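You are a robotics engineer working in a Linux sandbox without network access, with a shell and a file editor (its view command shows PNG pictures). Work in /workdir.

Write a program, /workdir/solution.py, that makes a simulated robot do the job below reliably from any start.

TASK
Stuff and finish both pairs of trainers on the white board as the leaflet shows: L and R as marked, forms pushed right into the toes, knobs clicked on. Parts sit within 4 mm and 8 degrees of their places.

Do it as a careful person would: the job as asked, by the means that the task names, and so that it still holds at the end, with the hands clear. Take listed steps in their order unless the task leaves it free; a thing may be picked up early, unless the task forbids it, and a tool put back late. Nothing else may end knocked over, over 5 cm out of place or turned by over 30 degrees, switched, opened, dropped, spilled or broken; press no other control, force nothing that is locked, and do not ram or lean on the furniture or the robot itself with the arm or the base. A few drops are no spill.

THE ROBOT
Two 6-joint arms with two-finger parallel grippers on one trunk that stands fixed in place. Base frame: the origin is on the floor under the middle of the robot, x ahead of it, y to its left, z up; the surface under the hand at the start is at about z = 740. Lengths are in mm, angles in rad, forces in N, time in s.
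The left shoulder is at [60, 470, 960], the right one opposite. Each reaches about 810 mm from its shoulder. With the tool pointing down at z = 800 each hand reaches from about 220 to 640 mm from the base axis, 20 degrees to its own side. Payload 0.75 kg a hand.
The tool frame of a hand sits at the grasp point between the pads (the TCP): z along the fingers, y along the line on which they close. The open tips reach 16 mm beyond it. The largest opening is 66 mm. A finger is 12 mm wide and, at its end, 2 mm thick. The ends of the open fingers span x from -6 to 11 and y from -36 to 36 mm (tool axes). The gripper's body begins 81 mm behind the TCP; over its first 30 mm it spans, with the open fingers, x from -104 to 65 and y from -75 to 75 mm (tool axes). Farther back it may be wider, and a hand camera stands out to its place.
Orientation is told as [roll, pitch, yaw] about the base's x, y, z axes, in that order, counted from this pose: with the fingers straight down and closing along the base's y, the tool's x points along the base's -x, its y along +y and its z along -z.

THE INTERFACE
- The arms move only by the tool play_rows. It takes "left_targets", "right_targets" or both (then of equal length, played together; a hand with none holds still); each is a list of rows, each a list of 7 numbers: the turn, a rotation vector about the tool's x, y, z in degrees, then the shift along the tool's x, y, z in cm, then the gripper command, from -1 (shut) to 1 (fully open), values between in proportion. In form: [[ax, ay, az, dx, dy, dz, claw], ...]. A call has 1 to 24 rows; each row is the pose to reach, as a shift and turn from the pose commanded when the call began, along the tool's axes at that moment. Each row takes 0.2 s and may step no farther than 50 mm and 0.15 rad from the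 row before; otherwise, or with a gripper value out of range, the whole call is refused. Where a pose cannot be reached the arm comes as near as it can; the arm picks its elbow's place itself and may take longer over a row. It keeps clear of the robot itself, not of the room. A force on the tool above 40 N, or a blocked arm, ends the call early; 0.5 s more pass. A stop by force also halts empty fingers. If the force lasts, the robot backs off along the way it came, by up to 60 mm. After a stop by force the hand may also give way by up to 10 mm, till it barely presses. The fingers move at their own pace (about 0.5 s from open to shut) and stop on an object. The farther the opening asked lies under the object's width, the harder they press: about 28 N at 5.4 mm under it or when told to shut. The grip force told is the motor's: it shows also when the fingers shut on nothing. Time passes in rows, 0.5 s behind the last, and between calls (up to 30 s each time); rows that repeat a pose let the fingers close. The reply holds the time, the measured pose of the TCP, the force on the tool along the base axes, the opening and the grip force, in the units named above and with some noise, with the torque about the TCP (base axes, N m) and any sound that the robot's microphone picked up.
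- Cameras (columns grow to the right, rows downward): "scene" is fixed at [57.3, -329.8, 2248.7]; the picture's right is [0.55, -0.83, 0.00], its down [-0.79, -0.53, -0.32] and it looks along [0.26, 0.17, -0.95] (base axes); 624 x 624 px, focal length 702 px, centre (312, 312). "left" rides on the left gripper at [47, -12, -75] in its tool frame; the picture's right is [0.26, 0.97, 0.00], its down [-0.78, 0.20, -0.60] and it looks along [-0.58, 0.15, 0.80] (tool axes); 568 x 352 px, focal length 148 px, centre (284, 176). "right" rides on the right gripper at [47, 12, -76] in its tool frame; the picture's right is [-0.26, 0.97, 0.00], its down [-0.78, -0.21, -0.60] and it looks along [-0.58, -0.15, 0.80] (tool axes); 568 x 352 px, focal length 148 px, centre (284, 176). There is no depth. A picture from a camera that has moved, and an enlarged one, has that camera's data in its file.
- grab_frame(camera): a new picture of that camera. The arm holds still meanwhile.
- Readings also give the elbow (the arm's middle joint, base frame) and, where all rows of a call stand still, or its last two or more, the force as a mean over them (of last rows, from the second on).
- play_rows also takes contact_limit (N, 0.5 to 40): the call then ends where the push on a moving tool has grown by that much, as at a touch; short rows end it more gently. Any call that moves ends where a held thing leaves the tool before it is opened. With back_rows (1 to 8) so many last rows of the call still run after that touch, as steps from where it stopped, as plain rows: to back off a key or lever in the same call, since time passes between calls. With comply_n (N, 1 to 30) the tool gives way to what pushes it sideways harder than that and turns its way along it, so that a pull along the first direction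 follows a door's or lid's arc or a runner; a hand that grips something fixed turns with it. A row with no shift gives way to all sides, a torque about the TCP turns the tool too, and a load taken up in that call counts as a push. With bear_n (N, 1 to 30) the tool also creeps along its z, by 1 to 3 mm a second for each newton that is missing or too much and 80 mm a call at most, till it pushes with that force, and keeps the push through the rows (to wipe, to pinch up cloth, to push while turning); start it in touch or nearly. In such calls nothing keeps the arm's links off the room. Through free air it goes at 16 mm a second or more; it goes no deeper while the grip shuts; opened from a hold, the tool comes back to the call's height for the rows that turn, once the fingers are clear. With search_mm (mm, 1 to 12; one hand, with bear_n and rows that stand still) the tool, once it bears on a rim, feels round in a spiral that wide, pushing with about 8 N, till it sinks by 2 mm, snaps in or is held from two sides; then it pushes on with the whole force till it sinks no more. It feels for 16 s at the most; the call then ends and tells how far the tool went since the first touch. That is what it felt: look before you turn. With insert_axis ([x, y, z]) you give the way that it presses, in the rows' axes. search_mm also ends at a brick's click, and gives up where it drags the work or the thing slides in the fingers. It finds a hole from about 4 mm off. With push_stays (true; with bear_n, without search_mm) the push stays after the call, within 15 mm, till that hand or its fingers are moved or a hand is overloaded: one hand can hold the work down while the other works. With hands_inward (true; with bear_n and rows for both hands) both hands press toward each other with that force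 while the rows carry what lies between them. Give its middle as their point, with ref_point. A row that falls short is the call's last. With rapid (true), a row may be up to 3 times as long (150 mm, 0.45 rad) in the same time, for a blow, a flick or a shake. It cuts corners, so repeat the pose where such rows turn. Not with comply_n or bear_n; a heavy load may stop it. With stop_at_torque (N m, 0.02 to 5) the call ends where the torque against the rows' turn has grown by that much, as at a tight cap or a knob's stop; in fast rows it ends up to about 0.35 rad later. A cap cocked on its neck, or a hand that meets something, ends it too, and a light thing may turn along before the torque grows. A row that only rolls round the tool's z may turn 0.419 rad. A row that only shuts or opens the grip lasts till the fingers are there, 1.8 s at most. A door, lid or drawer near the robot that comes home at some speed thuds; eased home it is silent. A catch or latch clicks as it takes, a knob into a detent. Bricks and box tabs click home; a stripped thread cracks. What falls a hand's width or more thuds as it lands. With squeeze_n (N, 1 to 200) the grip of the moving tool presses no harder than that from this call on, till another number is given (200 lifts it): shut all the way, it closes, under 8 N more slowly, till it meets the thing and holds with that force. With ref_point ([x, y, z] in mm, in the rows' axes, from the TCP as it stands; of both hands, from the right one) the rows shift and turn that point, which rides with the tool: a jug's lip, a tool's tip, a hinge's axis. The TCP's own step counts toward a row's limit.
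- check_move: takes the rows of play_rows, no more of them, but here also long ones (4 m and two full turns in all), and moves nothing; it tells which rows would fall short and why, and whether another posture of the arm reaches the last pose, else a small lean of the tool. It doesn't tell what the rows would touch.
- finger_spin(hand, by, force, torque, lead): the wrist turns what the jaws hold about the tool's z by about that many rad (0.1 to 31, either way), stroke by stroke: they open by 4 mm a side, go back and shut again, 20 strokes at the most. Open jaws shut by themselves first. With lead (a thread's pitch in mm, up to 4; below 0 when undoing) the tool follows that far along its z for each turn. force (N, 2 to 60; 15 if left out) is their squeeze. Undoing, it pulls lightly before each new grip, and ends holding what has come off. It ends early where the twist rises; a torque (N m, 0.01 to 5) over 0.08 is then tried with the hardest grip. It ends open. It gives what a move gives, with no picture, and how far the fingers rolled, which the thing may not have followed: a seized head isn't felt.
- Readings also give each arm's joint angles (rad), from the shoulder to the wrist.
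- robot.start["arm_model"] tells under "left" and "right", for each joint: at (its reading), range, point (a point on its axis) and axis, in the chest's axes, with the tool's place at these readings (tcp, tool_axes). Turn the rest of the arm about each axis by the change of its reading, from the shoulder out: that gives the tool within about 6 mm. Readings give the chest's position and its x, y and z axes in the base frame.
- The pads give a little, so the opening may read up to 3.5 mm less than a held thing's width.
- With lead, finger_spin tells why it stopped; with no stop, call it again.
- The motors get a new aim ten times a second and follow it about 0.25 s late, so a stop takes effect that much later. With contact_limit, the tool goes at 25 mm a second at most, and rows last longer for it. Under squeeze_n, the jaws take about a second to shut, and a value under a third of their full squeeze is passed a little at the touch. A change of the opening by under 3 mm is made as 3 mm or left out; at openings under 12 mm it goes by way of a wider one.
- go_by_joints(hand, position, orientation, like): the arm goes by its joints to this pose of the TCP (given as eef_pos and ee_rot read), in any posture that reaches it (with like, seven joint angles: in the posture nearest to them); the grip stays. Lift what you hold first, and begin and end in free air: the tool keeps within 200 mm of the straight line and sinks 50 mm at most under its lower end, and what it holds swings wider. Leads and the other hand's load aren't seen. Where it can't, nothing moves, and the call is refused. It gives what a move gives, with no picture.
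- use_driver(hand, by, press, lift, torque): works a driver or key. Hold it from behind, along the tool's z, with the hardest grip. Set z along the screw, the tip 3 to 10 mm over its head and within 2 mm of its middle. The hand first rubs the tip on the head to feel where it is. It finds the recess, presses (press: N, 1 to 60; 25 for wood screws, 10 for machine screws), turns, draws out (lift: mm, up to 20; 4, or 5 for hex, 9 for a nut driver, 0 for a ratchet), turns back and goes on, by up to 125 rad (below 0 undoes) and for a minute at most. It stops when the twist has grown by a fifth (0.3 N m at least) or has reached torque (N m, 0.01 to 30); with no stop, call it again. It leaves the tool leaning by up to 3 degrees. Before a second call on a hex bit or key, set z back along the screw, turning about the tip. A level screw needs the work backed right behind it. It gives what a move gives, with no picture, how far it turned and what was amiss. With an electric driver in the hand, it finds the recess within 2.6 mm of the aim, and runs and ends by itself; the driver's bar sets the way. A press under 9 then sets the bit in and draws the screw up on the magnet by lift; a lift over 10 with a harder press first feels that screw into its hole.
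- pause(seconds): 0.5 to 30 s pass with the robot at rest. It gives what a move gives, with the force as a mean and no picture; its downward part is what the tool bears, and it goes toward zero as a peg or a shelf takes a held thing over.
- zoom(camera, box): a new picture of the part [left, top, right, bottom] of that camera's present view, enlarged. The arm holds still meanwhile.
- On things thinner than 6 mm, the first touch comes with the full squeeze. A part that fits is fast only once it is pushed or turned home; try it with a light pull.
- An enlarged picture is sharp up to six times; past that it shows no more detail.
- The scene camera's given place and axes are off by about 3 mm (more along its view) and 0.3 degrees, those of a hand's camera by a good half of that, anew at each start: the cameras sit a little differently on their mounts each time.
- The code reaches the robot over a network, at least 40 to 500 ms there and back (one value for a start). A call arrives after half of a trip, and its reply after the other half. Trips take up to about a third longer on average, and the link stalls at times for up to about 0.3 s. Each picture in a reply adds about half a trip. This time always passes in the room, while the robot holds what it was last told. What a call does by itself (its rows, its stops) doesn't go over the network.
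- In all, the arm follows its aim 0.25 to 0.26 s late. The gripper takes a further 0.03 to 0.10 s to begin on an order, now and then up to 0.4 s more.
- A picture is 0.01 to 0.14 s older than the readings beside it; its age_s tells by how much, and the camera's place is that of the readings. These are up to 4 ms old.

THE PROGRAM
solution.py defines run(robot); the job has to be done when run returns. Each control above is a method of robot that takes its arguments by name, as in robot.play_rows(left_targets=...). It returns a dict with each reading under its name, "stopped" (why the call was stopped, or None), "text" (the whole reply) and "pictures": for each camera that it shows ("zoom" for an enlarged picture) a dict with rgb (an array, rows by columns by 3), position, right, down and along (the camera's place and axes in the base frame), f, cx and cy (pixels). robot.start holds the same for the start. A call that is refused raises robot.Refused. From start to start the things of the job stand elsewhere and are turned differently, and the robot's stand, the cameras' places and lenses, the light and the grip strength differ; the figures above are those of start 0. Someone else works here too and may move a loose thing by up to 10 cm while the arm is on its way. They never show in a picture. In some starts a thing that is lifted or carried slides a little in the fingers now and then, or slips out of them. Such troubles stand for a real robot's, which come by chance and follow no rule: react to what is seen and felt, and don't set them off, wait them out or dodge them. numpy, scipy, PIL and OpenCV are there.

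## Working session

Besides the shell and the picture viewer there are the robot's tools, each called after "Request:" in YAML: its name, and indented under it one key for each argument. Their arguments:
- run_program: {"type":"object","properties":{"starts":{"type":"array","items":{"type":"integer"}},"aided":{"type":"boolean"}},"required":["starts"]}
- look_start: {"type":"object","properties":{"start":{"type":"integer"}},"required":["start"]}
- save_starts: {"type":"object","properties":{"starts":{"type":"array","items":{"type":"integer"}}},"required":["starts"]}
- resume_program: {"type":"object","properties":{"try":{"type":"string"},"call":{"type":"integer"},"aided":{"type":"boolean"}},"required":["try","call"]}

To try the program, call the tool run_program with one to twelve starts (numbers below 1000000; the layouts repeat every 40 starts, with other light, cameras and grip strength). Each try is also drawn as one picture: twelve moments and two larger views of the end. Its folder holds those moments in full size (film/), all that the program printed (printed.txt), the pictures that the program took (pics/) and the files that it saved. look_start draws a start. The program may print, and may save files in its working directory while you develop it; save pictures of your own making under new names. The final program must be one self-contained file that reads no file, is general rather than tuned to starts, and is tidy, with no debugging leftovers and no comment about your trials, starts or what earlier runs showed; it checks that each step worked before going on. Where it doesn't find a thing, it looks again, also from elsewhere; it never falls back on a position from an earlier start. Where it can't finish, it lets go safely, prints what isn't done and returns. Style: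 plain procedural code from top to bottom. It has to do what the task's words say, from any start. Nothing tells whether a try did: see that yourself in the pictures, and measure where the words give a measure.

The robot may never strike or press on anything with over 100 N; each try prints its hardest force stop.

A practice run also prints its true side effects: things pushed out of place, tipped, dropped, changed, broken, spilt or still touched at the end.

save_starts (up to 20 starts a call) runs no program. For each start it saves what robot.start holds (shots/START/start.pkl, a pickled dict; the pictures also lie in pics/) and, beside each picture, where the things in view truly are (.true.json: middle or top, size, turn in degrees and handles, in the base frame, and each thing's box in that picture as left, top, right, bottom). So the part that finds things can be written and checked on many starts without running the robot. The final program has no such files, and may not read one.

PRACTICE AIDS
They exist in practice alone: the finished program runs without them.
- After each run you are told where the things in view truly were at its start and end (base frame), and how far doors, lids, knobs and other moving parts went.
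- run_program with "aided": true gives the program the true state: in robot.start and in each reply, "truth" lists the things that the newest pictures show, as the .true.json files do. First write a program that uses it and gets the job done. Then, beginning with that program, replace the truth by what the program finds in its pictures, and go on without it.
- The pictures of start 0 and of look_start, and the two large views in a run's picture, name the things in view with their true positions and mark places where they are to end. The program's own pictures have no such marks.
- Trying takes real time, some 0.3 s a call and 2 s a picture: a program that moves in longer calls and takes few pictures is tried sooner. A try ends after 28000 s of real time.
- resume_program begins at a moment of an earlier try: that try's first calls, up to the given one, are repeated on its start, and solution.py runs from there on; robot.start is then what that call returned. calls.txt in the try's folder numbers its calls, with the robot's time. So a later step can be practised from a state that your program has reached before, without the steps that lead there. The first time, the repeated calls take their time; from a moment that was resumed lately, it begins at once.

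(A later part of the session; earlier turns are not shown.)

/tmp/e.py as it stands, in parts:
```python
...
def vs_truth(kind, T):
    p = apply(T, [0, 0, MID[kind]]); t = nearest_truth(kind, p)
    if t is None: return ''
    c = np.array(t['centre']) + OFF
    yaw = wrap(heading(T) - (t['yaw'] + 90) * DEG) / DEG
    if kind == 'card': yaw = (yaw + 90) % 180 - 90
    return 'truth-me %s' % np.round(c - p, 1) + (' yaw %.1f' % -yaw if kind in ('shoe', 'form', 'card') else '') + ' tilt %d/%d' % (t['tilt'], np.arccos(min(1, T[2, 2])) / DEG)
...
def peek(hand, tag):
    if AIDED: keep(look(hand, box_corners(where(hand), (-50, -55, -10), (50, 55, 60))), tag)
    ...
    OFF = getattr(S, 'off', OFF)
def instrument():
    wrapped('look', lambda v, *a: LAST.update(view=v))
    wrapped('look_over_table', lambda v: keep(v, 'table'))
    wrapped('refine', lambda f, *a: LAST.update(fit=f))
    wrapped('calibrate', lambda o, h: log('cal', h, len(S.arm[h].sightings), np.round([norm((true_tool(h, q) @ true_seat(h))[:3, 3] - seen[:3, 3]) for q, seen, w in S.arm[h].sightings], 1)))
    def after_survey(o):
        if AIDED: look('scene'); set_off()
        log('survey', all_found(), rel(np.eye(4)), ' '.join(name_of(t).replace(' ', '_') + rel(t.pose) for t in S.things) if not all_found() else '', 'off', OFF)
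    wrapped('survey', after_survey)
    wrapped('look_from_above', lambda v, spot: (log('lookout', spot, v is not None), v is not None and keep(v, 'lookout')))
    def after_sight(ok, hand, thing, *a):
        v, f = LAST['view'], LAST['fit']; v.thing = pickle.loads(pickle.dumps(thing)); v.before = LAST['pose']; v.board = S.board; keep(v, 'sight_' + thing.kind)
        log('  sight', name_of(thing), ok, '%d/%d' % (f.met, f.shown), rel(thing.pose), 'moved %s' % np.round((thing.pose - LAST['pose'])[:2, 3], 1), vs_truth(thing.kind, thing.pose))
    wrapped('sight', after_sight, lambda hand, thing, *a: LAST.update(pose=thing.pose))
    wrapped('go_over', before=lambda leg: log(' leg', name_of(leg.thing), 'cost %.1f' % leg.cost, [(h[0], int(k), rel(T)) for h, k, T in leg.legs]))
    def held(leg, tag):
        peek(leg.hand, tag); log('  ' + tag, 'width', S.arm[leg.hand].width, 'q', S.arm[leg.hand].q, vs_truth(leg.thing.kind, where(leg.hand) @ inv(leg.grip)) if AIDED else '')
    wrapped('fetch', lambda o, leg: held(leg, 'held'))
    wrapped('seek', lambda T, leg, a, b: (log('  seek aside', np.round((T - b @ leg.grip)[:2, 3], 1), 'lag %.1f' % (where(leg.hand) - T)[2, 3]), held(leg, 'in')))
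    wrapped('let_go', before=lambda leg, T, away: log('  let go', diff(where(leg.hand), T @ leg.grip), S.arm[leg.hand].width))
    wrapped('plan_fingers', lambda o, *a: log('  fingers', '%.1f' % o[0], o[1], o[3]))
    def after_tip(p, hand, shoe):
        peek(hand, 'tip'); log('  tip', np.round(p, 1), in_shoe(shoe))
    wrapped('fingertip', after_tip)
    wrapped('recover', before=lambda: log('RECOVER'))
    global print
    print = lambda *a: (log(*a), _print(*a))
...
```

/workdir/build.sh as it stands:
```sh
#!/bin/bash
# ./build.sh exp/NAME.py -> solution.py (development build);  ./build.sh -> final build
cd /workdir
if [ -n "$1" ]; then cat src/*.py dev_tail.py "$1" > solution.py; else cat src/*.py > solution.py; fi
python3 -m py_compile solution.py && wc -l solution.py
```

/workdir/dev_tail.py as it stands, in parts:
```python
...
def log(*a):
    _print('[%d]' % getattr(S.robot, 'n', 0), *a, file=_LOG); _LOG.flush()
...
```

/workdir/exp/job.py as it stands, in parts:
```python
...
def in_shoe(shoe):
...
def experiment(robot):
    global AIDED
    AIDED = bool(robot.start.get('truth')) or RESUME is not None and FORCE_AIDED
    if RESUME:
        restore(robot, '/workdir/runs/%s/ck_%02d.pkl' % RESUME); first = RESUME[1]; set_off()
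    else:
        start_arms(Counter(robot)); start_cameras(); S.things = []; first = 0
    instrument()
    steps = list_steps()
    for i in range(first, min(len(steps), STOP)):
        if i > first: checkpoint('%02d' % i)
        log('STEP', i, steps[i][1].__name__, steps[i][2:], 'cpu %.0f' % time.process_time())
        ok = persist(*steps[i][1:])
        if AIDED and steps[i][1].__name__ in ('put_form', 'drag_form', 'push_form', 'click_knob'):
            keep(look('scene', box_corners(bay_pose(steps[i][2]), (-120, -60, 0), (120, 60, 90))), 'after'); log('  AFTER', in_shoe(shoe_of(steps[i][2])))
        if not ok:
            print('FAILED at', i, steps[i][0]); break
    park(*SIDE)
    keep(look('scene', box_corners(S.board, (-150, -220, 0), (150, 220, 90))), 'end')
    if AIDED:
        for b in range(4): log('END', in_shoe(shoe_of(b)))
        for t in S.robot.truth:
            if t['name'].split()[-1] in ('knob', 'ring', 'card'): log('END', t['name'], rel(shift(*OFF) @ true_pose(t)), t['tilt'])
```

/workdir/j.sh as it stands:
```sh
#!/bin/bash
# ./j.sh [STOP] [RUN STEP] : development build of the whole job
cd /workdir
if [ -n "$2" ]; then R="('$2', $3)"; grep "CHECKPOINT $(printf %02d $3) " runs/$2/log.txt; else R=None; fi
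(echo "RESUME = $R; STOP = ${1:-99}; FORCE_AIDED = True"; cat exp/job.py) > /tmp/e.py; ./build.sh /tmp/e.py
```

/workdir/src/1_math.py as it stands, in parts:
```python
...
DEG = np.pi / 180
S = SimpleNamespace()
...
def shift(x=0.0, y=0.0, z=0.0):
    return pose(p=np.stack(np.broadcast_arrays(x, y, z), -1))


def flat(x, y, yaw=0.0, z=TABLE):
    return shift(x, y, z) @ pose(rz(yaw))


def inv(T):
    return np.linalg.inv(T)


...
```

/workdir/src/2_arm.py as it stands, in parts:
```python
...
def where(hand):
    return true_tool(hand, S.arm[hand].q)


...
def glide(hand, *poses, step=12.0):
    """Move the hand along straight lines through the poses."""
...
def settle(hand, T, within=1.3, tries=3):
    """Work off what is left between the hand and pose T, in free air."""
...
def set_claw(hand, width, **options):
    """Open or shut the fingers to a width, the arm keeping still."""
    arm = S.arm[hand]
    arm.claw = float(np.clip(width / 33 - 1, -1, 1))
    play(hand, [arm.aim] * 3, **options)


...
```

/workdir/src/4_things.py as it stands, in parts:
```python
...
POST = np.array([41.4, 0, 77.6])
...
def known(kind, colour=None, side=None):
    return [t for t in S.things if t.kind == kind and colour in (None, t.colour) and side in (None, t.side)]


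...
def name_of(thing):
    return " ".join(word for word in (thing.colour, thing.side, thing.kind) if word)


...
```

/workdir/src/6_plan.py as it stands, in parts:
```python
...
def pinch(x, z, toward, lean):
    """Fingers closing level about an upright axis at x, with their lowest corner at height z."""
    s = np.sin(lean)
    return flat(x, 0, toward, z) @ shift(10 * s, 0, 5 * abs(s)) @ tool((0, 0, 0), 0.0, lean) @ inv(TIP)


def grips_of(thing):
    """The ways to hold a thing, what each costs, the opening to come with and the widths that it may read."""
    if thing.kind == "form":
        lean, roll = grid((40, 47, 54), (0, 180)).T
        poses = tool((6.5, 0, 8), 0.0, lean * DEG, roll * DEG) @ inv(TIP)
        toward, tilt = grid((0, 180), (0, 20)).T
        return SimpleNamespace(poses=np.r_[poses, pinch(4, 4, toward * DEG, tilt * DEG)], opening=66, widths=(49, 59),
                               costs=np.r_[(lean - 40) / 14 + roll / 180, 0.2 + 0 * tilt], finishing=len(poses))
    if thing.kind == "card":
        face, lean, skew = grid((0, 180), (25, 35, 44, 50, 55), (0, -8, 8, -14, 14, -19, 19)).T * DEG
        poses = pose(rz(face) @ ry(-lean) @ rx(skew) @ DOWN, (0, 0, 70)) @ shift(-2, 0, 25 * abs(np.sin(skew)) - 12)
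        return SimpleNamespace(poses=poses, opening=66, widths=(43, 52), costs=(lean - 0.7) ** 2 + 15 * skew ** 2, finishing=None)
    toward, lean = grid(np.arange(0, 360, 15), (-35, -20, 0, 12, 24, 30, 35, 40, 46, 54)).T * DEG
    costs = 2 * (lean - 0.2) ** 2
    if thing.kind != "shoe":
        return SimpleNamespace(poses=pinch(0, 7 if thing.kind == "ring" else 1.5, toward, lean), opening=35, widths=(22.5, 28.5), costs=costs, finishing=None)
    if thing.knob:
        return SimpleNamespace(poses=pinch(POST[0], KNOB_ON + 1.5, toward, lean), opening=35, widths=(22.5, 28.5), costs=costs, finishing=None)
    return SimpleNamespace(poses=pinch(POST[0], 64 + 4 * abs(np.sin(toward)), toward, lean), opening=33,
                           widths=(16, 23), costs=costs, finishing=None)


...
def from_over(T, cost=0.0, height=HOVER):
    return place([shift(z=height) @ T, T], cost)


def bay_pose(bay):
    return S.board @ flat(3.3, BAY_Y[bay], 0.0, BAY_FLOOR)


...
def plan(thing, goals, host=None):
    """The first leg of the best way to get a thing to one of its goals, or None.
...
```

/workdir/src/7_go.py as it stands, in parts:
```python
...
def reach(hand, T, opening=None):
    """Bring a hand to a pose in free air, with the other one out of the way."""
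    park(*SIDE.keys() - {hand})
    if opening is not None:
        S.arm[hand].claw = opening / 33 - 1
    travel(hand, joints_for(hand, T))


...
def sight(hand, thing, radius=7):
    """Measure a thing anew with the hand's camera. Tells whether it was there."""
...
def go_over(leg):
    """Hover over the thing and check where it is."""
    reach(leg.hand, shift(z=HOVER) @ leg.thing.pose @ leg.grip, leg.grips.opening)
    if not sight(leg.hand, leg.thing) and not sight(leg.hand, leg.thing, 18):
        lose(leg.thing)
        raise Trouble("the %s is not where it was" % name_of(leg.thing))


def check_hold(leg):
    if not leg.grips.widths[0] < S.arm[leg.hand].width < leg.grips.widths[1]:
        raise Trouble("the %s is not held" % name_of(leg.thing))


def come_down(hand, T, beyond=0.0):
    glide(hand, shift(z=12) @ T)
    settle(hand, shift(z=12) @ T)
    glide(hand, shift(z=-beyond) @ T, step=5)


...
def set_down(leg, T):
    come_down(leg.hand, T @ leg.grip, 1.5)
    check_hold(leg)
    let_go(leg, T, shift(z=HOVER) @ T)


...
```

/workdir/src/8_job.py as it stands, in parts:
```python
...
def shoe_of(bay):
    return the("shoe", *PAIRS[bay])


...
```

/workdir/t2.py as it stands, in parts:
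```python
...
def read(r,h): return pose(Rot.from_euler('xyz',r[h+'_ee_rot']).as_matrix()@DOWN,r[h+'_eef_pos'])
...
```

View /workdir/w/a.png

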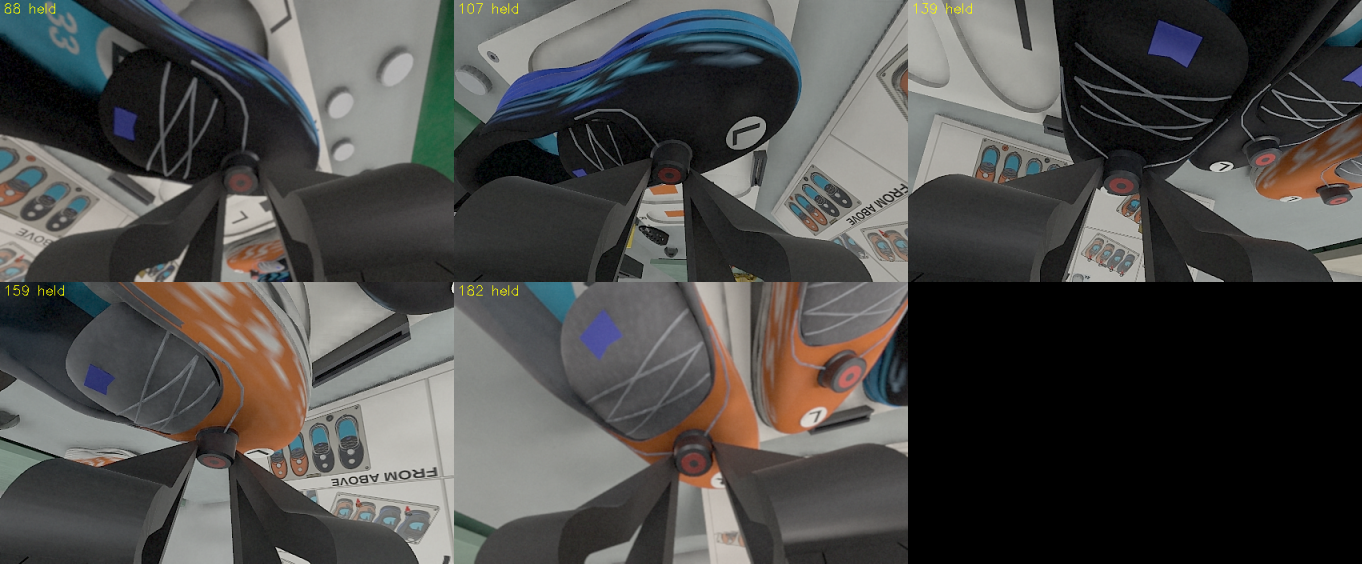

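```bash
cd /workdir && cat > /tmp/patch.py <<'E'
s=open('exp/job.py').read()
s=s.replace("    instrument()\n    steps","    instrument()\n    if 'trial' in globals(): return trial()\n    steps")
open('exp/job.py','w').write(s)
E
python3 /tmp/patch.py
cat > k.sh <<'E'
#!/bin/bash
# ./k.sh NAME RUN STEP : job harness + exp/NAME.py (defines trial()) from a checkpoint
cd /workdir
grep "CHECKPOINT $(printf %02d $3) " runs/$2/log.txt
(echo "RESUME = ('$2', $3); STOP = 99; FORCE_AIDED = True"; cat exp/job.py exp/$1.py) > /tmp/e.py; ./build.sh /tmp/e.py
E
chmod +x k.sh
cat > exp/f1.py <<'E'

def trial():
    shoe = shoe_of(3); hand = 'right'; arm = S.arm[hand]
    def note(tag, grip):
        peek(hand, tag); log(tag, 'w', arm.width, vs_truth('shoe', where(hand) @ inv(grip)))
    for toward, lean, z in ((0, 12, 64), (0, 12, 67), (0, 30, 67), (0, 12, 70)):
        leg = plan(shoe, [from_over(bay_pose(3))])
        leg.hand, leg.grip = hand, pinch(POST[0], z, toward * DEG, lean * DEG)
        log('---', toward, lean, z)
        go_over(leg)
        T = shoe.pose @ leg.grip
        come_down(hand, T); settle(hand, T, 1.5, 2); log('miss', (inv(T) @ where(hand))[:3, 3])
        arm.leg = leg; set_claw(hand, 0); note('shut', leg.grip)
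        arm.load = 1
        glide(hand, shift(z=20) @ T, step=6); glide(hand, shift(z=55) @ T); note('lifted', leg.grip)
        reach(hand, shift(z=55) @ S.board @ flat(20, -330, 0, 0) @ leg.grip); note('turned', leg.grip)
        reach(hand, shift(z=55) @ T); note('back', leg.grip)
        set_down(leg, shoe.pose)
        sight(hand, shoe, 12) or sight(hand, shoe, 12)
E
./k.sh f1 042_start4 5
```

```text
[170] CHECKPOINT 05 call 170 clock 321.9
1833 solution.py
```

Request:
resume_program:
  try: "042_start4"
  call: 170
  aided: true

```text
start 4: the program ran to its end; ended at 433 s after 80 calls; force stops 0; side effects: none; picture: runs/043_start4/film.png
truly, at the start (base frame, mm): small black trainer middle [555.0, -238.0, 787.0], turned -92.0 degrees; small shoe form middle [279.0, 430.0, 756.0], turned 134.0 degrees; small black trainer middle [517.0, 418.0, 787.0], turned -78.0 degrees; small shoe form middle [322.0, 282.0, 756.0], turned 176.0 degrees; small orange trainer middle [518.0, 279.0, 787.0], turned -86.0 degrees; small shoe form middle [348.0, -262.0, 756.0], turned 30.0 degrees; small orange trainer middle [535.0, -459.0, 787.0], turned -37.0 degrees; small shoe form middle [346.0, -470.0, 756.0], turned 162.0 degrees; black size ring middle [324.0, -105.0, 747.0], turned 1.0 degrees; orange size ring middle [315.0, -33.0, 747.0], turned 50.0 degrees; yellow lot card middle [312.0, -163.0, 782.0], turned -5.0 degrees; lacing knob middle [339.0, 122.0, 746.0], turned -93.0 degrees; lacing knob middle [312.0, 194.0, 746.0], turned 67.0 degrees; lacing knob middle [335.0, 60.0, 746.0], turned 130.0 degrees; lacing knob middle [283.0, 55.0, 746.0], turned -167.0 degrees; card stand middle [312.0, -163.0, 749.0], turned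 -5.0 degrees
truly, at the end (base frame, mm): small black trainer middle [490.0, 166.0, 795.0], turned -90.0 degrees; small shoe form middle [279.0, 430.0, 756.0], turned 134.0 degrees; small black trainer middle [490.0, 65.0, 795.0], turned -91.0 degrees; small shoe form middle [322.0, 282.0, 756.0], turned 176.0 degrees; small orange trainer middle [490.0, -34.0, 795.0], turned -90.0 degrees; small shoe form middle [348.0, -262.0, 756.0], turned 30.0 degrees; small orange trainer middle [533.0, -458.0, 787.0], turned -36.0 degrees; small shoe form middle [346.0, -470.0, 756.0], turned 162.0 degrees; black size ring middle [324.0, -105.0, 747.0], turned 1.0 degrees; orange size ring middle [315.0, -33.0, 747.0], turned 50.0 degrees; yellow lot card middle [312.0, -163.0, 782.0], turned -5.0 degrees; lacing knob middle [339.0, 122.0, 746.0], turned -93.0 degrees; lacing knob middle [312.0, 194.0, 746.0], turned 67.0 degrees; lacing knob middle [335.0, 60.0, 746.0], turned 130.0 degrees; lacing knob middle [283.0, 55.0, 746.0], turned -167.0 degrees; small orange right trainer tongue middle [535.0, -456.0, 805.0], turned to 0.6 degrees (shut -40.0, open 75.0)
truly, parts that move: small orange left trainer tongue turns from -40 (shut) to 75 (open) degrees: 0 at the start, 0 to 0.3 on the way, 0.2 at the end; small black left trainer tongue turns from -40 (shut) to 75 (open) degrees: 0 at the start, 0 to 2.3 on the way, 0.7 at the end; small black right trainer tongue turns from -40 (shut) to 75 (open) degrees: 0 at the start, 0 to 0.7 on the way, 0.6 at the end; small orange right trainer tongue turns from -40 (shut) to 75 (open) degrees: 0 at the start, 0 to 0.7 on the way, 0.6 at the end
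```

```bash
cd /workdir && cut -c1-200 runs/043_start4/log.txt | grep -v "leg \|let go"; grep -n "^17[3-9]\|^18[0-2]" runs/042_start4/calls.txt | cut -c1-200
```

```text
[170] --- 0 12 64
[172]   sight orange R shoe True 66/82 (48.8 -473.9 0.1 @52.9) moved [ 0.4 -0.7] truth-me [-1.6 -0.8 -0.1] yaw -0.0 tilt 0/0
[174] miss [ 0.55 -0.12 -0.64]
[176] shut w 21.8 truth-me [-1.  -0.3 -0.4] yaw 0.1 tilt 0/0
[179] lifted w 18.5 truth-me [-0.4  0.8 -3.2] yaw -0.3 tilt 1/0
[181] turned w 18.5 truth-me [ 0.4 -0.3 -3.1] yaw -0.2 tilt 1/0
[183] back w 18.5 truth-me [-0.5 -0.2 -3. ] yaw 0.1 tilt 1/0
[191]   sight orange R shoe True 50/82 (46.7 -472.7 0.1 @52.9) moved [-2.   1.1] truth-me [-1.5 -0.9 -0.1] yaw 0.0 tilt 0/0
[191] --- 0 12 67
[193]   sight orange R shoe True 60/82 (46.8 -472.7 0.1 @52.8) moved [ 0. -0.] truth-me [-1.6 -0.9 -0.1] yaw 0.1 tilt 0/0
[195] miss [ 0.48  0.13 -0.67]
[197] shut w 18.5 truth-me [-0.8 -0.6 -0.4] yaw 0.9 tilt 0/0
[200] lifted w 18.5 truth-me [-0.6  0.2 -0.8] yaw 0.9 tilt 0/0
[202] turned w 18.5 truth-me [ 0.  -0.6 -0.6] yaw 0.8 tilt 1/0
[204] back w 18.5 truth-me [-0.  -0.6 -0.6] yaw 0.1 tilt 0/0
[209]   sight orange R shoe True 58/82 (46.0 -471.9 0.1 @53.2) moved [-0.7  0.8] truth-me [-0.8 -0.7 -0.1] yaw -0.3 tilt 0/0
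[209] --- 0 30 67
[211]   sight orange R shoe True 56/61 (46.8 -472.0 0.1 @53.6) moved [ 0.8 -0.1] truth-me [-1.6 -0.6 -0.1] yaw -0.7 tilt 0/0
[215] miss [ 0.19 -0.06  0.08]
[217] shut w 19.9 truth-me [-1.7 -0.6  0.3] yaw 0.4 tilt 0/0
[220] lifted w 19.9 truth-me [-1.8 -1.  -0.1] yaw 0.3 tilt 1/0
[222] turned w 18.5 truth-me [-1.3 -0.5 -0.1] yaw -0.3 tilt 0/0
[224] back w 18.5 truth-me [-1.7 -1.  -0.9] yaw 0.1 tilt 0/0
[229]   sight orange R shoe True 51/62 (46.7 -472.6 0.1 @54.0) moved [-0.1 -0.6] truth-me [-1.5 -1.1 -0.1] yaw -1.1 tilt 0/0
[229] --- 0 12 70
[231]   sight orange R shoe True 65/82 (46.3 -472.4 0.1 @53.6) moved [-0.4  0.2] truth-me [-1.1 -1.3 -0.1] yaw -0.7 tilt 0/0
[233] miss [ 0.71  0.46 -0.04]
[235] shut w 18.5 truth-me [-0.9  0.   0.4] yaw 0.8 tilt 0/0
[238] lifted w 18.5 truth-me [-0.2 -0.6  0.5] yaw 0.2 tilt 0/0
[240] turned w 18.5 truth-me [ 0.3 -0.8  0.6] yaw 0.0 tilt 1/0
[242] back w 18.5 truth-me [-0.6 -0.5  0. ] yaw 0.3 tilt 0/0
[250]   sight orange R shoe True 66/82 (46.5 -472.6 0.1 @53.7) moved [ 0.1 -0.2] truth-me [-1.2 -1.  -0.1] yaw 0.2 tilt 0/0
173:173 327.6 s play_rows
174:174 328.8 s play_rows
175:175 330.0 s play_rows
176:176 331.2 s play_rows
177:177 332.9 s play_rows
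178:178 334.5 s play_rows
179:179 336.3 s play_rows
180:180 338.1 s play_rows
181:181 341.5 s play_rows
182:182 341.7 s zoom
```

```bash
cd /workdir && python3 - <<'E'
import re
s=open('src/6_plan.py').read()
s=s.replace("pinch(POST[0], 64 + 4 * abs(np.sin(toward)), toward, lean)","pinch(POST[0], 68, toward, lean)").replace("widths=(16, 23)","widths=(16, 22.5)")
open('src/6_plan.py','w').write(s)
s=open('src/7_go.py').read()
s=s.replace("""    come_down(leg.hand, T @ leg.grip, 1.5)
    check_hold(leg)
""","""    come_down(leg.hand, T @ leg.grip)
    S.arm[leg.hand].load = 0.0
    settle(leg.hand, T @ leg.grip, 1.0)
    check_hold(leg)
""")
s=s.replace("""def come_down(hand, T, beyond=0.0):""","def come_down(hand, T):").replace("glide(hand, shift(z=-beyond) @ T, step=5)","glide(hand, T, step=5)")
open('src/7_go.py','w').write(s)
s=open('exp/job.py').read()
s=s.replace("""        for b in range(4): log('END', in_shoe(shoe_of(b)))""","""        for t in known('shoe'): log('END', name_of(t), in_shoe(t))""")
open('exp/job.py','w').write(s)
E
./j.sh 99 042_start4 5
```

```text
[170] CHECKPOINT 05 call 170 clock 321.9
1816 solution.py
```

Request:
resume_program:
  try: "042_start4"
  call: 170
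  aided: true

```text
start 4: the program ran to its end; ended at 2151 s after 873 calls; force stops 0; side effects: none; picture: runs/044_start4/film.png
truly, at the start (base frame, mm): small black trainer middle [555.0, -238.0, 787.0], turned -92.0 degrees; small shoe form middle [279.0, 430.0, 756.0], turned 134.0 degrees; small black trainer middle [517.0, 418.0, 787.0], turned -78.0 degrees; small shoe form middle [322.0, 282.0, 756.0], turned 176.0 degrees; small orange trainer middle [518.0, 279.0, 787.0], turned -86.0 degrees; small shoe form middle [348.0, -262.0, 756.0], turned 30.0 degrees; small orange trainer middle [535.0, -459.0, 787.0], turned -37.0 degrees; small shoe form middle [346.0, -470.0, 756.0], turned 162.0 degrees; black size ring middle [324.0, -105.0, 747.0], turned 1.0 degrees; orange size ring middle [315.0, -33.0, 747.0], turned 50.0 degrees; yellow lot card middle [312.0, -163.0, 782.0], turned -5.0 degrees; lacing knob middle [339.0, 122.0, 746.0], turned -93.0 degrees; lacing knob middle [312.0, 194.0, 746.0], turned 67.0 degrees; lacing knob middle [335.0, 60.0, 746.0], turned 130.0 degrees; lacing knob middle [283.0, 55.0, 746.0], turned -167.0 degrees; card stand middle [312.0, -163.0, 749.0], turned -5.0 degrees
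truly, at the end (base frame, mm): small black trainer middle [491.0, 164.0, 795.0], turned -90.0 degrees; small black trainer middle [491.0, 65.0, 795.0], turned -89.0 degrees; small shoe form middle [538.0, 162.0, 783.0], turned -89.0 degrees; small orange trainer middle [489.0, -41.0, 798.0], turned -87.0 degrees; small orange trainer middle [490.0, -136.0, 795.0], turned -90.0 degrees; black size ring middle [324.0, -105.0, 747.0], turned 1.0 degrees; orange size ring middle [315.0, -33.0, 747.0], turned 50.0 degrees; yellow lot card middle [312.0, -163.0, 782.0], turned -5.0 degrees; lacing knob middle [532.0, 65.0, 822.0], turned -90.0 degrees; lacing knob middle [532.0, 165.0, 822.0], turned 67.0 degrees; lacing knob middle [532.0, -38.0, 822.0], turned 151.0 degrees; lacing knob middle [283.0, 55.0, 746.0], turned -167.0 degrees
truly, parts that move: small orange left trainer tongue turns from -40 (shut) to 75 (open) degrees: 0.2 at the start, -0.3 to 54.3 on the way, 0.6 at the end; small orange right trainer tongue turns from -40 (shut) to 75 (open) degrees: 0 at the start, -0.3 to 53.9 on the way, 1.6 at the end; small black left trainer tongue turns from -40 (shut) to 75 (open) degrees: 0.7 at the start, -0.2 to 52.2 on the way, 1.5 at the end; small black right trainer tongue turns from -40 (shut) to 75 (open) degrees: 0.6 at the start, -0.3 to 53.9 on the way, 0.4 at the end
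Trouble: the form does not move in the orange R shoe
Trouble: the orange R shoe is not where it was
Trouble: the orange R shoe is not where it was
Trouble: the orange R shoe is not where it was
Trouble: the orange L shoe is not where it was
Trouble: the orange L shoe is not where it was
Trouble: the orange L shoe is not where it was
Trouble: the orange L shoe is not where it was
Trouble: the orange L shoe is not where it was
FAILED at 27 a knob on the orange L trainer
```

```bash
cd /workdir && cut -c1-170 runs/044_start4/log.txt | grep -v "CHECKPOINT" | sed 's/truth-me/t-m/' | awk '/STEP 6/,/STEP 22/' 
```

```text
[188] STEP 6 put_form (0,) cpu 1
[188]  leg form cost 3.0 [('l', 0, '(-13.0 151.4 78.0 @0.2)')]
[192]   sight form True 30/42 (-165.1 266.8 0.0 @-93.5) moved [ 0.5 -0.9] t-m [ 0.6 -0.1 -0. ] yaw -0.5 tilt 0/0
[199]   held width 54.6 q [0.64 0.57 1.32 0.09 1.33 0.71] t-m [ 0.7 -0.3  0. ] yaw -0.6 tilt 45/45
[201]   let go dp [-1.3  0.1 -1.5] dr [0.  0.3 1. ] 54.6
[204]   AFTER shoe (3.3 150.4 8.0 @-0.1) tilt 0 form [-36.   0.  35.] yaw 1 tilt 0
[204] STEP 7 drag_form (0,) cpu 5
[204]   fingers 0.0 left [0. 0. 0.]
[209]   tip [-63.9  -0.6  50.7] shoe (3.3 150.4 8.0 @-0.1) tilt 0 form [-36.   0.  34.] yaw 1 tilt 0
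[213]   tip [-63.7  -0.2  50.5] shoe (3.3 149.4 8.0 @-0.1) tilt 0 form [-32.   0.  34.] yaw 1 tilt 0
[217]   tip [-64.5   1.2  50.5] shoe (4.3 149.4 8.0 @0.9) tilt 0 form [-28.  -2.  34.] yaw 0 tilt 0
[221]   tip [-64.6   0.   50.7] shoe (5.3 148.4 8.0 @0.9) tilt 0 form [-24.  -1.  34.] yaw 0 tilt 0
[225]   tip [-64.8  -0.5  50.3] shoe (6.3 148.4 8.0 @0.9) tilt 0 form [-22.  -1.  34.] yaw 1 tilt 0
[229]   tip [-63.7  -1.3  50.5] shoe (7.3 148.4 8.0 @0.9) tilt 0 form [-17.  -1.  34.] yaw 1 tilt 0
[233]   tip [-65.7  -0.6  44.7] shoe (6.3 145.4 7.0 @-1.1) tilt 1 form [-11.  -0.  36.] yaw 3 tilt 1
[236]   AFTER shoe (7.3 145.4 8.0 @-0.1) tilt 0 form [20.  0. 35.] yaw 0 tilt 0
[236] STEP 8 push_form (0,) cpu 6
[236]   fingers 0.0 left [0. 0. 0.]
[243]  leg black L shoe cost 3.0 [('l', 3, '(3.3 150.0 8.0 @-0.0)')]
[246]   sight black L shoe True 66/81 (7.4 146.8 8.0 @-0.5) moved [ 5.4 -4.7] t-m [-0.2 -1.4  0. ] yaw 0.4 tilt 0/0
[246]   fingers 0.0 left [0. 0. 0.]
[252]  leg black L shoe cost 3.0 [('l', 3, '(3.3 150.0 8.0 @-0.0)')]
[255]   sight black L shoe True 63/82 (8.6 147.9 8.0 @-0.8) moved [1.1 1.1] t-m [-0.3 -1.5  0. ] yaw -0.3 tilt 0/0
[255]   fingers 0.0 left [0. 0. 0.]
[261]  leg black L shoe cost 3.0 [('l', 3, '(3.3 150.0 8.0 @-0.0)')]
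[264]   sight black L shoe True 60/82 (9.1 149.4 8.0 @-1.5) moved [0.5 1.5] t-m [ 0.2 -1.   0. ] yaw 0.4 tilt 0/0
[265]   AFTER shoe (9.3 148.4 8.0 @-1.1) tilt 0 form [48. -2. 35.] yaw 0 tilt 0
[265] STEP 9 seat_shoe (0,) cpu 7
[265]  leg black L shoe cost 3.0 [('l', 3, '(3.3 150.0 8.0 @-0.0)')]
[267]   sight black L shoe True 68/82 (8.8 149.5 8.0 @-1.4) moved [-0.3  0.1] t-m [ 0.5 -1.1  0. ] yaw 0.3 tilt 0/0
[279]   let go dp [ 0.1 -0.1  0. ] dr [ 0.1 -0.  -0.2] 18.5
[281]  leg black L shoe cost 3.0 [('l', 3, '(3.3 150.0 8.0 @-0.0)')]
[283]   sight black L shoe True 64/82 (3.4 150.0 8.0 @-0.2) moved [ 0.1 -0. ] t-m [ 0.9 -0.5  0. ] yaw 0.1 tilt 0/0
[283] STEP 10 put_form (1,) cpu 8
[283]  leg form cost 3.1 [('l', 0, '(-11.8 49.7 78.0 @-0.7)')]
[286]   sight form True 33/42 (-208.0 415.1 0.0 @-135.0) moved [0.4 0.2] t-m [ 0.7 -0.3 -0. ] yaw -1.1 tilt 0/0
[297]   held width 54.6 q [0.79 0.87 0.77 0.09 1.58 0.85] t-m [-0.4 -0.8 -1.6] yaw -1.5 tilt 45/44
[299]   let go dp [ 0.4 -0.9 -1.3] dr [0.1 0.4 0.5] 54.6
[302]   AFTER shoe (5.1 49.4 8.0 @-1.1) tilt 0 form [-36.  -2.  35.] yaw -1 tilt 0
[302] STEP 11 drag_form (1,) cpu 10
[302]   fingers 0.0 left [0. 0. 0.]
[310]   tip [-65.4  -0.3  50.4] shoe (5.1 48.4 8.0 @-1.1) tilt 0 form [-35.  -1.  34.] yaw -1 tilt 0
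[314]   tip [-65.   -0.8  50.3] shoe (5.1 48.4 8.0 @-0.1) tilt 0 form [-29.  -2.  34.] yaw -2 tilt 0
[318]   tip [-65.3  -0.1  50.5] shoe (6.1 47.4 8.0 @-0.1) tilt 0 form [-26.  -2.  34.] yaw -1 tilt 0
[322]   tip [-64.7  -0.8  50.5] shoe (8.1 46.4 8.0 @-0.1) tilt 0 form [-22.  -1.  34.] yaw 0 tilt 0
[326]   tip [-64.1  -1.3  50.4] shoe (8.1 46.4 8.0 @-0.1) tilt 0 form [-17.  -1.  34.] yaw 1 tilt 0
[330]   tip [-64.1  -1.   50. ] shoe (9.1 46.4 8.0 @0.9) tilt 0 form [-13.  -2.  34.] yaw 1 tilt 0
[334]   tip [-64.7  -1.   42.6] shoe (7.1 45.4 6.0 @-0.1) tilt 2 form [-7. -1. 38.] yaw 2 tilt 2
[337]   AFTER shoe (8.1 46.4 8.0 @0.9) tilt 0 form [21. -1. 35.] yaw -2 tilt 0
[337] STEP 12 push_form (1,) cpu 11
[337]   fingers 0.0 left [0. 0. 0.]
[345]  leg black R shoe cost 3.1 [('l', 4, '(3.3 50.0 8.0 @-0.0)')]
[348]   sight black R shoe True 54/79 (7.7 47.5 8.0 @-0.0) moved [ 4.5 -2. ] t-m [ 0.4 -0.1  0. ] yaw -0.1 tilt 0/0
[348]   fingers 0.0 left [0. 0. 0.]
[357]  leg black R shoe cost 3.1 [('l', 4, '(3.3 50.0 8.0 @-0.0)')]
[360]   sight black R shoe True 54/78 (8.3 47.2 8.0 @0.8) moved [ 0.6 -0.3] t-m [0.8 0.2 0. ] yaw 0.1 tilt 0/0
[360]   fingers 0.0 left [0. 0. 0.]
[367]  leg black R shoe cost 3.1 [('l', 4, '(3.3 50.0 8.0 @-0.0)')]
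[370]   sight black R shoe True 60/80 (9.7 46.5 8.0 @2.0) moved [ 1.4 -0.7] t-m [-0.6 -0.1  0. ] yaw -0.1 tilt 0/0
[370]   fingers 0.0 left [0. 0. 0.]
[378]  leg black R shoe cost 3.1 [('l', 194, '(3.3 50.0 8.0 @-0.0)')]
[380]   sight black R shoe True 72/82 (9.8 45.8 8.0 @3.4) moved [ 0.2 -0.7] t-m [0.3 0.6 0. ] yaw -0.5 tilt 0/0
[380]   fingers 0.0 left [0. 0. 0.]
[386]  leg black R shoe cost 3.1 [('l', 194, '(3.3 50.0 8.0 @-0.0)')]
[388]   sight black R shoe True 72/82 (10.7 45.8 8.0 @3.6) moved [ 0.8 -0. ] t-m [0.4 0.6 0. ] yaw -0.7 tilt 0/0
[388]   fingers 0.0 left [0. 0. 0.]
[396]  leg black R shoe cost 3.1 [('l', 194, '(3.3 50.0 8.0 @-0.0)')]
[398]   sight black R shoe True 72/82 (10.8 45.5 8.0 @3.9) moved [ 0.2 -0.3] t-m [0.3 0.9 0. ] yaw -1.0 tilt 0/0
[399]   AFTER shoe (11.1 46.4 8.0 @2.9) tilt 0 form [47.  1. 35.] yaw 0 tilt 0
[399] STEP 13 seat_shoe (1,) cpu 13
[399]  leg black R shoe cost 3.1 [('l', 194, '(3.3 50.0 8.0 @-0.0)')]
[401]   sight black R shoe True 74/82 (10.5 45.7 8.0 @3.8) moved [-0.4  0.2] t-m [0.6 0.7 0. ] yaw -0.9 tilt 0/0
[411]   let go dp [-0.9  0.1  0.3] dr [ 0.1  0.2 -0.1] 18.5
[413]  leg black R shoe cost 3.1 [('l', 4, '(3.3 50.0 8.0 @-0.0)')]
[415]   sight black R shoe True 57/74 (2.0 52.2 8.0 @-1.3) moved [-1.3  2.2] t-m [ 0.1 -0.8  0. ] yaw 0.2 tilt 0/0
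[432]   let go dp [ 0.9 -0.7  0.7] dr [-0.1 -0.2 -0.1] 18.5
[434]  leg black R shoe cost 3.1 [('l', 4, '(3.3 50.0 8.0 @-0.0)')]
[436]   sight black R shoe True 59/78 (4.7 50.2 8.0 @-1.1) moved [1.4 0.2] t-m [0.5 0.2 0. ] yaw -0.0 tilt 0/0
[436] STEP 14 put_form (2,) cpu 14
[436]  leg form cost 3.5 [('r', 2, '(-11.8 -47.8 78.0 @-0.7)')]
[441]   sight form True 27/32 (-139.3 -275.6 -0.0 @119.7) moved [-0.4  1.2] t-m [-0.2 -1.7  0. ] yaw 0.2 tilt 0/0
[449]   held width 54.6 q [ 0.89  0.86  0.77 -0.04  1.44  0.87] t-m [ 0.  -0.3  0.4] yaw 0.9 tilt 45/45
[450]   let go dp [-1.3  1.6  0.1] dr [ 0.1  0.2 -0.2] 54.6
[453]   AFTER shoe (2.9 -49.6 8.0 @-0.1) tilt 0 form [-37.   1.  35.] yaw 1 tilt 0
[453] STEP 15 drag_form (2,) cpu 14
[453]   fingers 0.0 right [0. 0. 0.]
[461]   tip [-66.2   0.1  50.7] shoe (3.9 -49.6 8.0 @-0.1) tilt 0 form [-37.   1.  34.] yaw 1 tilt 0
[465]   tip [-64.3  -0.1  50.5] shoe (3.9 -49.6 8.0 @-0.1) tilt 0 form [-34.   3.  34.] yaw 1 tilt 0
[469]   tip [-65.5   0.2  50.5] shoe (3.9 -48.6 8.0 @-0.1) tilt 0 form [-29.   2.  34.] yaw 0 tilt 0
[473]   tip [-64.7   1.3  50.7] shoe (5.9 -47.6 8.0 @-1.1) tilt 0 form [-27.   1.  34.] yaw 1 tilt 0
[477]   tip [-64.1   0.8  50.5] shoe (6.9 -47.6 8.0 @-1.1) tilt 0 form [-24.   2.  34.] yaw 1 tilt 0
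[481]   tip [-65.3   0.6  50.5] shoe (7.9 -46.6 8.0 @-1.1) tilt 0 form [-20.   2.  34.] yaw 0 tilt 0
[485]   tip [-64.7  -0.4  50.4] shoe (7.9 -46.6 8.0 @-2.1) tilt 0 form [-14.   2.  34.] yaw 0 tilt 0
[489]   tip [-64.7   0.9  44.5] shoe (7.9 -46.6 8.0 @-1.1) tilt 0 form [-11.   1.  35.] yaw -2 tilt 0
[492]   AFTER shoe (7.9 -46.6 8.0 @-1.1) tilt 0 form [20.  1. 35.] yaw 0 tilt 0
[492] STEP 16 push_form (2,) cpu 15
[492]   fingers 0.0 right [0. 0. 0.]
[499]  leg orange L shoe cost 3.1 [('r', 14, '(3.3 -50.0 8.0 @-0.0)')]
[502]   sight orange L shoe True 51/75 (9.0 -45.4 8.0 @-2.0) moved [5.9 2.6] t-m [-0.1 -1.2  0. ] yaw -0.1 tilt 0/0
[502]   fingers 0.0 right [0. 0. 0.]
[510]  leg orange L shoe cost 3.1 [('r', 24, '(3.3 -50.0 8.0 @-0.0)')]
[512]   sight orange L shoe True 57/69 (9.6 -45.4 8.0 @-2.8) moved [0.6 0.1] t-m [-0.7 -2.2  0. ] yaw 0.7 tilt 0/0
[512]   fingers 0.0 right [0. 0. 0.]
[520]  leg orange L shoe cost 3.1 [('r', 24, '(3.3 -50.0 8.0 @-0.0)')]
[522]   sight orange L shoe True 62/72 (10.5 -45.4 8.0 @-2.9) moved [0.9 0. ] t-m [-0.6 -2.2  0. ] yaw -0.2 tilt 0/0
[522]   fingers 0.0 right [0. 0. 0.]
[531]  leg orange L shoe cost 3.1 [('r', 24, '(3.3 -50.0 8.0 @-0.0)')]
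[533]   sight orange L shoe True 62/69 (10.3 -45.6 8.0 @-3.0) moved [-0.2 -0.3] t-m [-0.3 -2.   0. ] yaw -0.1 tilt 0/0
[533]   fingers 0.0 right [0. 0. 0.]
[540]  leg orange L shoe cost 3.1 [('r', 24, '(3.3 -50.0 8.0 @-0.0)')]
[542]   sight orange L shoe True 57/72 (11.0 -45.7 8.0 @-3.3) moved [ 0.7 -0.1] t-m [-1.  -1.9  0. ] yaw 0.2 tilt 0/0
[542]   fingers 0.0 right [0. 0. 0.]
[551]  leg orange L shoe cost 3.1 [('r', 24, '(3.3 -50.0 8.0 @-0.0)')]
[553]   sight orange L shoe True 55/64 (11.0 -45.4 8.0 @-3.7) moved [0.1 0.2] t-m [-0.1 -2.1  0. ] yaw 0.6 tilt 0/0
[553]   fingers 0.0 right [0. 0. 0.]
[562]  leg orange L shoe cost 3.1 [('r', 24, '(3.3 -50.0 8.0 @-0.0)')]
[564]   sight orange L shoe True 54/72 (11.1 -45.6 8.0 @-3.5) moved [ 0.1 -0.2] t-m [-0.2 -2.   0. ] yaw 0.4 tilt 0/0
[564]   fingers 0.0 right [0. 0. 0.]
[573]  leg orange L shoe cost 3.1 [('r', 24, '(3.3 -50.0 8.0 @-0.0)')]
[575]   sight orange L shoe True 57/72 (12.2 -45.3 8.0 @-3.3) moved [1.1 0.3] t-m [-1.3 -2.3  0. ] yaw 0.2 tilt 0/0
[575]   fingers 0.0 right [0. 0. 0.]
[582]  leg orange L shoe cost 3.1 [('r', 24, '(3.3 -50.0 8.0 @-0.0)')]
[584]   sight orange L shoe True 58/70 (11.3 -45.4 8.0 @-3.5) moved [-0.9 -0.1] t-m [-0.3 -2.1  0. ] yaw 0.4 tilt 0/0
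[584]   fingers 0.0 right [0. 0. 0.]
[591]  leg orange L shoe cost 3.1 [('r', 24, '(3.3 -50.0 8.0 @-0.0)')]
[593]   sight orange L shoe True 60/72 (11.4 -45.5 8.0 @-3.5) moved [ 0.1 -0.1] t-m [-0.4 -2.   0. ] yaw 0.4 tilt 0/0
[593]   fingers 0.0 right [0. 0. 0.]
[602]  leg orange L shoe cost 3.1 [('r', 24, '(3.3 -50.0 8.0 @-0.0)')]
[604]   sight orange L shoe True 58/73 (11.8 -45.5 8.0 @-3.5) moved [0.4 0.1] t-m [-0.8 -2.1  0. ] yaw 0.4 tilt 0/0
[604]   fingers 0.0 right [0. 0. 0.]
[611]  leg orange L shoe cost 3.1 [('r', 24, '(3.3 -50.0 8.0 @-0.0)')]
[613]   sight orange L shoe True 58/69 (11.8 -45.3 8.0 @-3.5) moved [0.1 0.2] t-m [-0.9 -2.3  0. ] yaw 0.4 tilt 0/0
[613]   fingers 0.0 right [0. 0. 0.]
[622]  leg orange L shoe cost 3.1 [('r', 24, '(3.3 -50.0 8.0 @-0.0)')]
[624]   sight orange L shoe True 57/68 (11.1 -45.7 8.0 @-3.4) moved [-0.8 -0.4] t-m [-0.1 -1.9  0. ] yaw 0.3 tilt 0/0
[625]   AFTER shoe (10.9 -47.6 8.0 @-3.1) tilt 0 form [47.  2. 35.] yaw -5 tilt 0
[625] STEP 17 seat_shoe (2,) cpu 21
[625]  leg orange L shoe cost 3.1 [('r', 24, '(3.3 -50.0 8.0 @-0.0)')]
[627]   sight orange L shoe True 62/65 (11.0 -45.5 8.0 @-3.7) moved [-0.1  0.2] t-m [-0.  -2.1  0. ] yaw 0.6 tilt 0/0
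[640]   let go dp [-0.6  0.6 -0.2] dr [-0.2 -0.1  0.9] 18.5
[642]  leg orange L shoe cost 3.1 [('r', 14, '(3.3 -50.0 8.0 @-0.0)')]
[644]   sight orange L shoe True 58/64 (1.7 -49.8 8.0 @0.2) moved [-1.6  0.2] t-m [ 0.2 -1.8  0. ] yaw 0.7 tilt 0/0
[644] STEP 18 put_form (3,) cpu 21
[644]  leg form cost 3.0 [('r', 0, '(-12.7 -152.0 78.0 @1.7)')]
[647]   sight form True 29/38 (-141.4 -485.2 0.0 @-108.8) moved [ 0.1 -0.2] t-m [-0.4 -0.1 -0. ] yaw 0.7 tilt 0/0
[658]   held width 54.6 q [0.71 0.6  1.26 0.05 1.3  0.64] t-m [-0.6 -0.7  0.8] yaw -0.7 tilt 45/44
[661]   let go dp [-0.3 -0.8 -0.7] dr [ 0.2  0.3 -0.1] 54.6
[664]   AFTER shoe (2.8 -152.6 8.0 @1.9) tilt 0 form [-36.   0.  35.] yaw 0 tilt 0
[664] STEP 19 drag_form (3,) cpu 21
[664]   fingers 0.0 right [0. 0. 0.]
[671]   tip [-64.8  -0.7  50.6] shoe (3.8 -151.6 8.0 @1.9) tilt 0 form [-37.  -1.  34.] yaw 0 tilt 0
[675]   tip [-64.6  -0.4  50.5] shoe (3.8 -151.6 8.0 @1.9) tilt 0 form [-32.   0.  34.] yaw 0 tilt 0
[679]   tip [-64.1   0.2  50.5] shoe (3.8 -151.6 8.0 @1.9) tilt 0 form [-28.   1.  34.] yaw -1 tilt 0
[683]   tip [-64.3   0.1  50.5] shoe (4.8 -150.6 8.0 @0.9) tilt 0 form [-27.  -1.  34.] yaw 0 tilt 0
[687]   tip [-65.4   0.   50.4] shoe (5.8 -150.6 8.0 @0.9) tilt 0 form [-24.   0.  34.] yaw 0 tilt 0
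[691]   tip [-64.6  -0.5  50.4] shoe (6.8 -150.6 8.0 @0.9) tilt 0 form [-20.   0.  34.] yaw -1 tilt 0
[695]   tip [-64.5   0.   50.5] shoe (7.8 -149.6 8.0 @0.9) tilt 0 form [-17.   0.  34.] yaw -1 tilt 0
[699]   tip [-64.    1.   50.3] shoe (8.8 -149.6 8.0 @0.9) tilt 0 form [-13.   0.  34.] yaw -2 tilt 0
[701] Trouble: the form does not move in the orange R shoe
[701] RECOVER
[711] survey True (-483.6 -12.3 -740.0 @-0.1)  off [-3.35 -2.42  0.  ]
[711]   fingers 0.0 right [0. 0. 0.]
[717]   tip [-64.8   0.   43. ] shoe (6.8 -147.6 6.0 @1.9) tilt 2 form [-9.  0. 39.] yaw -1 tilt 2
[720]   AFTER shoe (6.8 -147.6 6.0 @1.9) tilt 2 form [20.  1. 39.] yaw 1 tilt 2
[720] STEP 20 push_form (3,) cpu 22
[720]   fingers 0.2 right [ 0.  0. -7.]
[727]  leg orange R shoe cost 3.0 [('r', 3, '(3.3 -150.0 8.0 @-0.0)')]
[730]   sight orange R shoe False 19/77 (2.2 -151.6 8.0 @1.7) moved [0. 0.] t-m [4.5 4.  2. ] yaw 0.2 tilt 2/0
[731]   sight orange R shoe False 14/78 (2.2 -151.6 8.0 @1.7) moved [0. 0.] t-m [4.5 4.  2. ] yaw 0.2 tilt 2/0
[731] Trouble: the orange R shoe is not where it was
[731] RECOVER
[740] survey True (-483.6 -12.3 -740.0 @-0.1)  off [-3.35 -2.42  0.  ]
[740]   fingers 0.2 right [ 0.  0. -7.]
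[746]  leg orange R shoe cost 3.0 [('r', 3, '(3.3 -150.0 8.0 @-0.0)')]
[749]   sight orange R shoe False 22/77 (2.2 -151.6 8.0 @1.7) moved [0. 0.] t-m [4.5 4.  2. ] yaw -0.8 tilt 2/0
[750]   sight orange R shoe False 19/78 (2.2 -151.6 8.0 @1.7) moved [0. 0.] t-m [4.5 4.  2. ] yaw -0.8 tilt 2/0
[750] Trouble: the orange R shoe is not where it was
[750] RECOVER
[759] survey True (-483.6 -12.3 -740.0 @-0.1)  off [-3.35 -2.42  0.  ]
[759]   fingers 0.2 right [ 0.  0. -7.]
[768]  leg orange R shoe cost 3.0 [('r', 3, '(3.3 -150.0 8.0 @-0.0)')]
[771]   sight orange R shoe False 27/82 (2.2 -151.6 8.0 @1.7) moved [0. 0.] t-m [4.5 4.  2. ] yaw -0.8 tilt 2/0
[772]   sight orange R shoe False 27/82 (2.2 -151.6 8.0 @1.7) moved [0. 0.] t-m [4.5 4.  2. ] yaw -0.8 tilt 2/0
[772] Trouble: the orange R shoe is not where it was
[772] RECOVER
[781] survey True (-483.6 -12.3 -740.0 @-0.1)  off [-3.35 -2.42  0.  ]
[781]   fingers 0.2 right [ 0.  0. -7.]
[787]  leg orange R shoe cost 3.0 [('r', 3, '(3.3 -150.0 8.0 @-0.0)')]
[790]   sight orange R shoe False 43/82 (2.2 -151.6 8.0 @1.7) moved [0. 0.] t-m [6.5 4.  0. ] yaw -1.8 tilt 0/0
[791]   sight orange R shoe True 55/82 (9.0 -147.4 8.0 @0.7) moved [6.7 4.2] t-m [-0.2 -0.2  0. ] yaw -0.8 tilt 0/0
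[791]   fingers 0.2 right [ 0.  0. -7.]
[798]  leg orange R shoe cost 3.0 [('r', 3, '(3.3 -150.0 8.0 @-0.0)')]
[801]   sight orange R shoe True 52/82 (10.4 -145.8 8.0 @-1.8) moved [1.4 1.6] t-m [-0.7 -0.8  0. ] yaw -0.3 tilt 0/0
[802]   AFTER shoe (9.8 -146.6 8.0 @-2.1) tilt 0 form [48.  2. 35.] yaw 3 tilt 0
[802] STEP 21 seat_shoe (3,) cpu 25
[802]  leg orange R shoe cost 3.0 [('r', 3, '(3.3 -150.0 8.0 @-0.0)')]
[804]   sight orange R shoe True 49/82 (9.9 -145.9 8.0 @-1.7) moved [-0.5 -0.1] t-m [-0.2 -0.7  0. ] yaw -0.4 tilt 0/0
[819]   let go dp [ 0.2 -0.8 -0.1] dr [-0.   0.2  0.4] 18.5
[821]  leg orange R shoe cost 3.0 [('r', 3, '(3.3 -150.0 8.0 @-0.0)')]
[823]   sight orange R shoe True 56/82 (3.3 -151.0 8.0 @0.1) moved [ 0. -1.] t-m [-0.5 -0.6  0. ] yaw -0.2 tilt 0/0
[823] STEP 22 click_knob (0,) cpu 26
```

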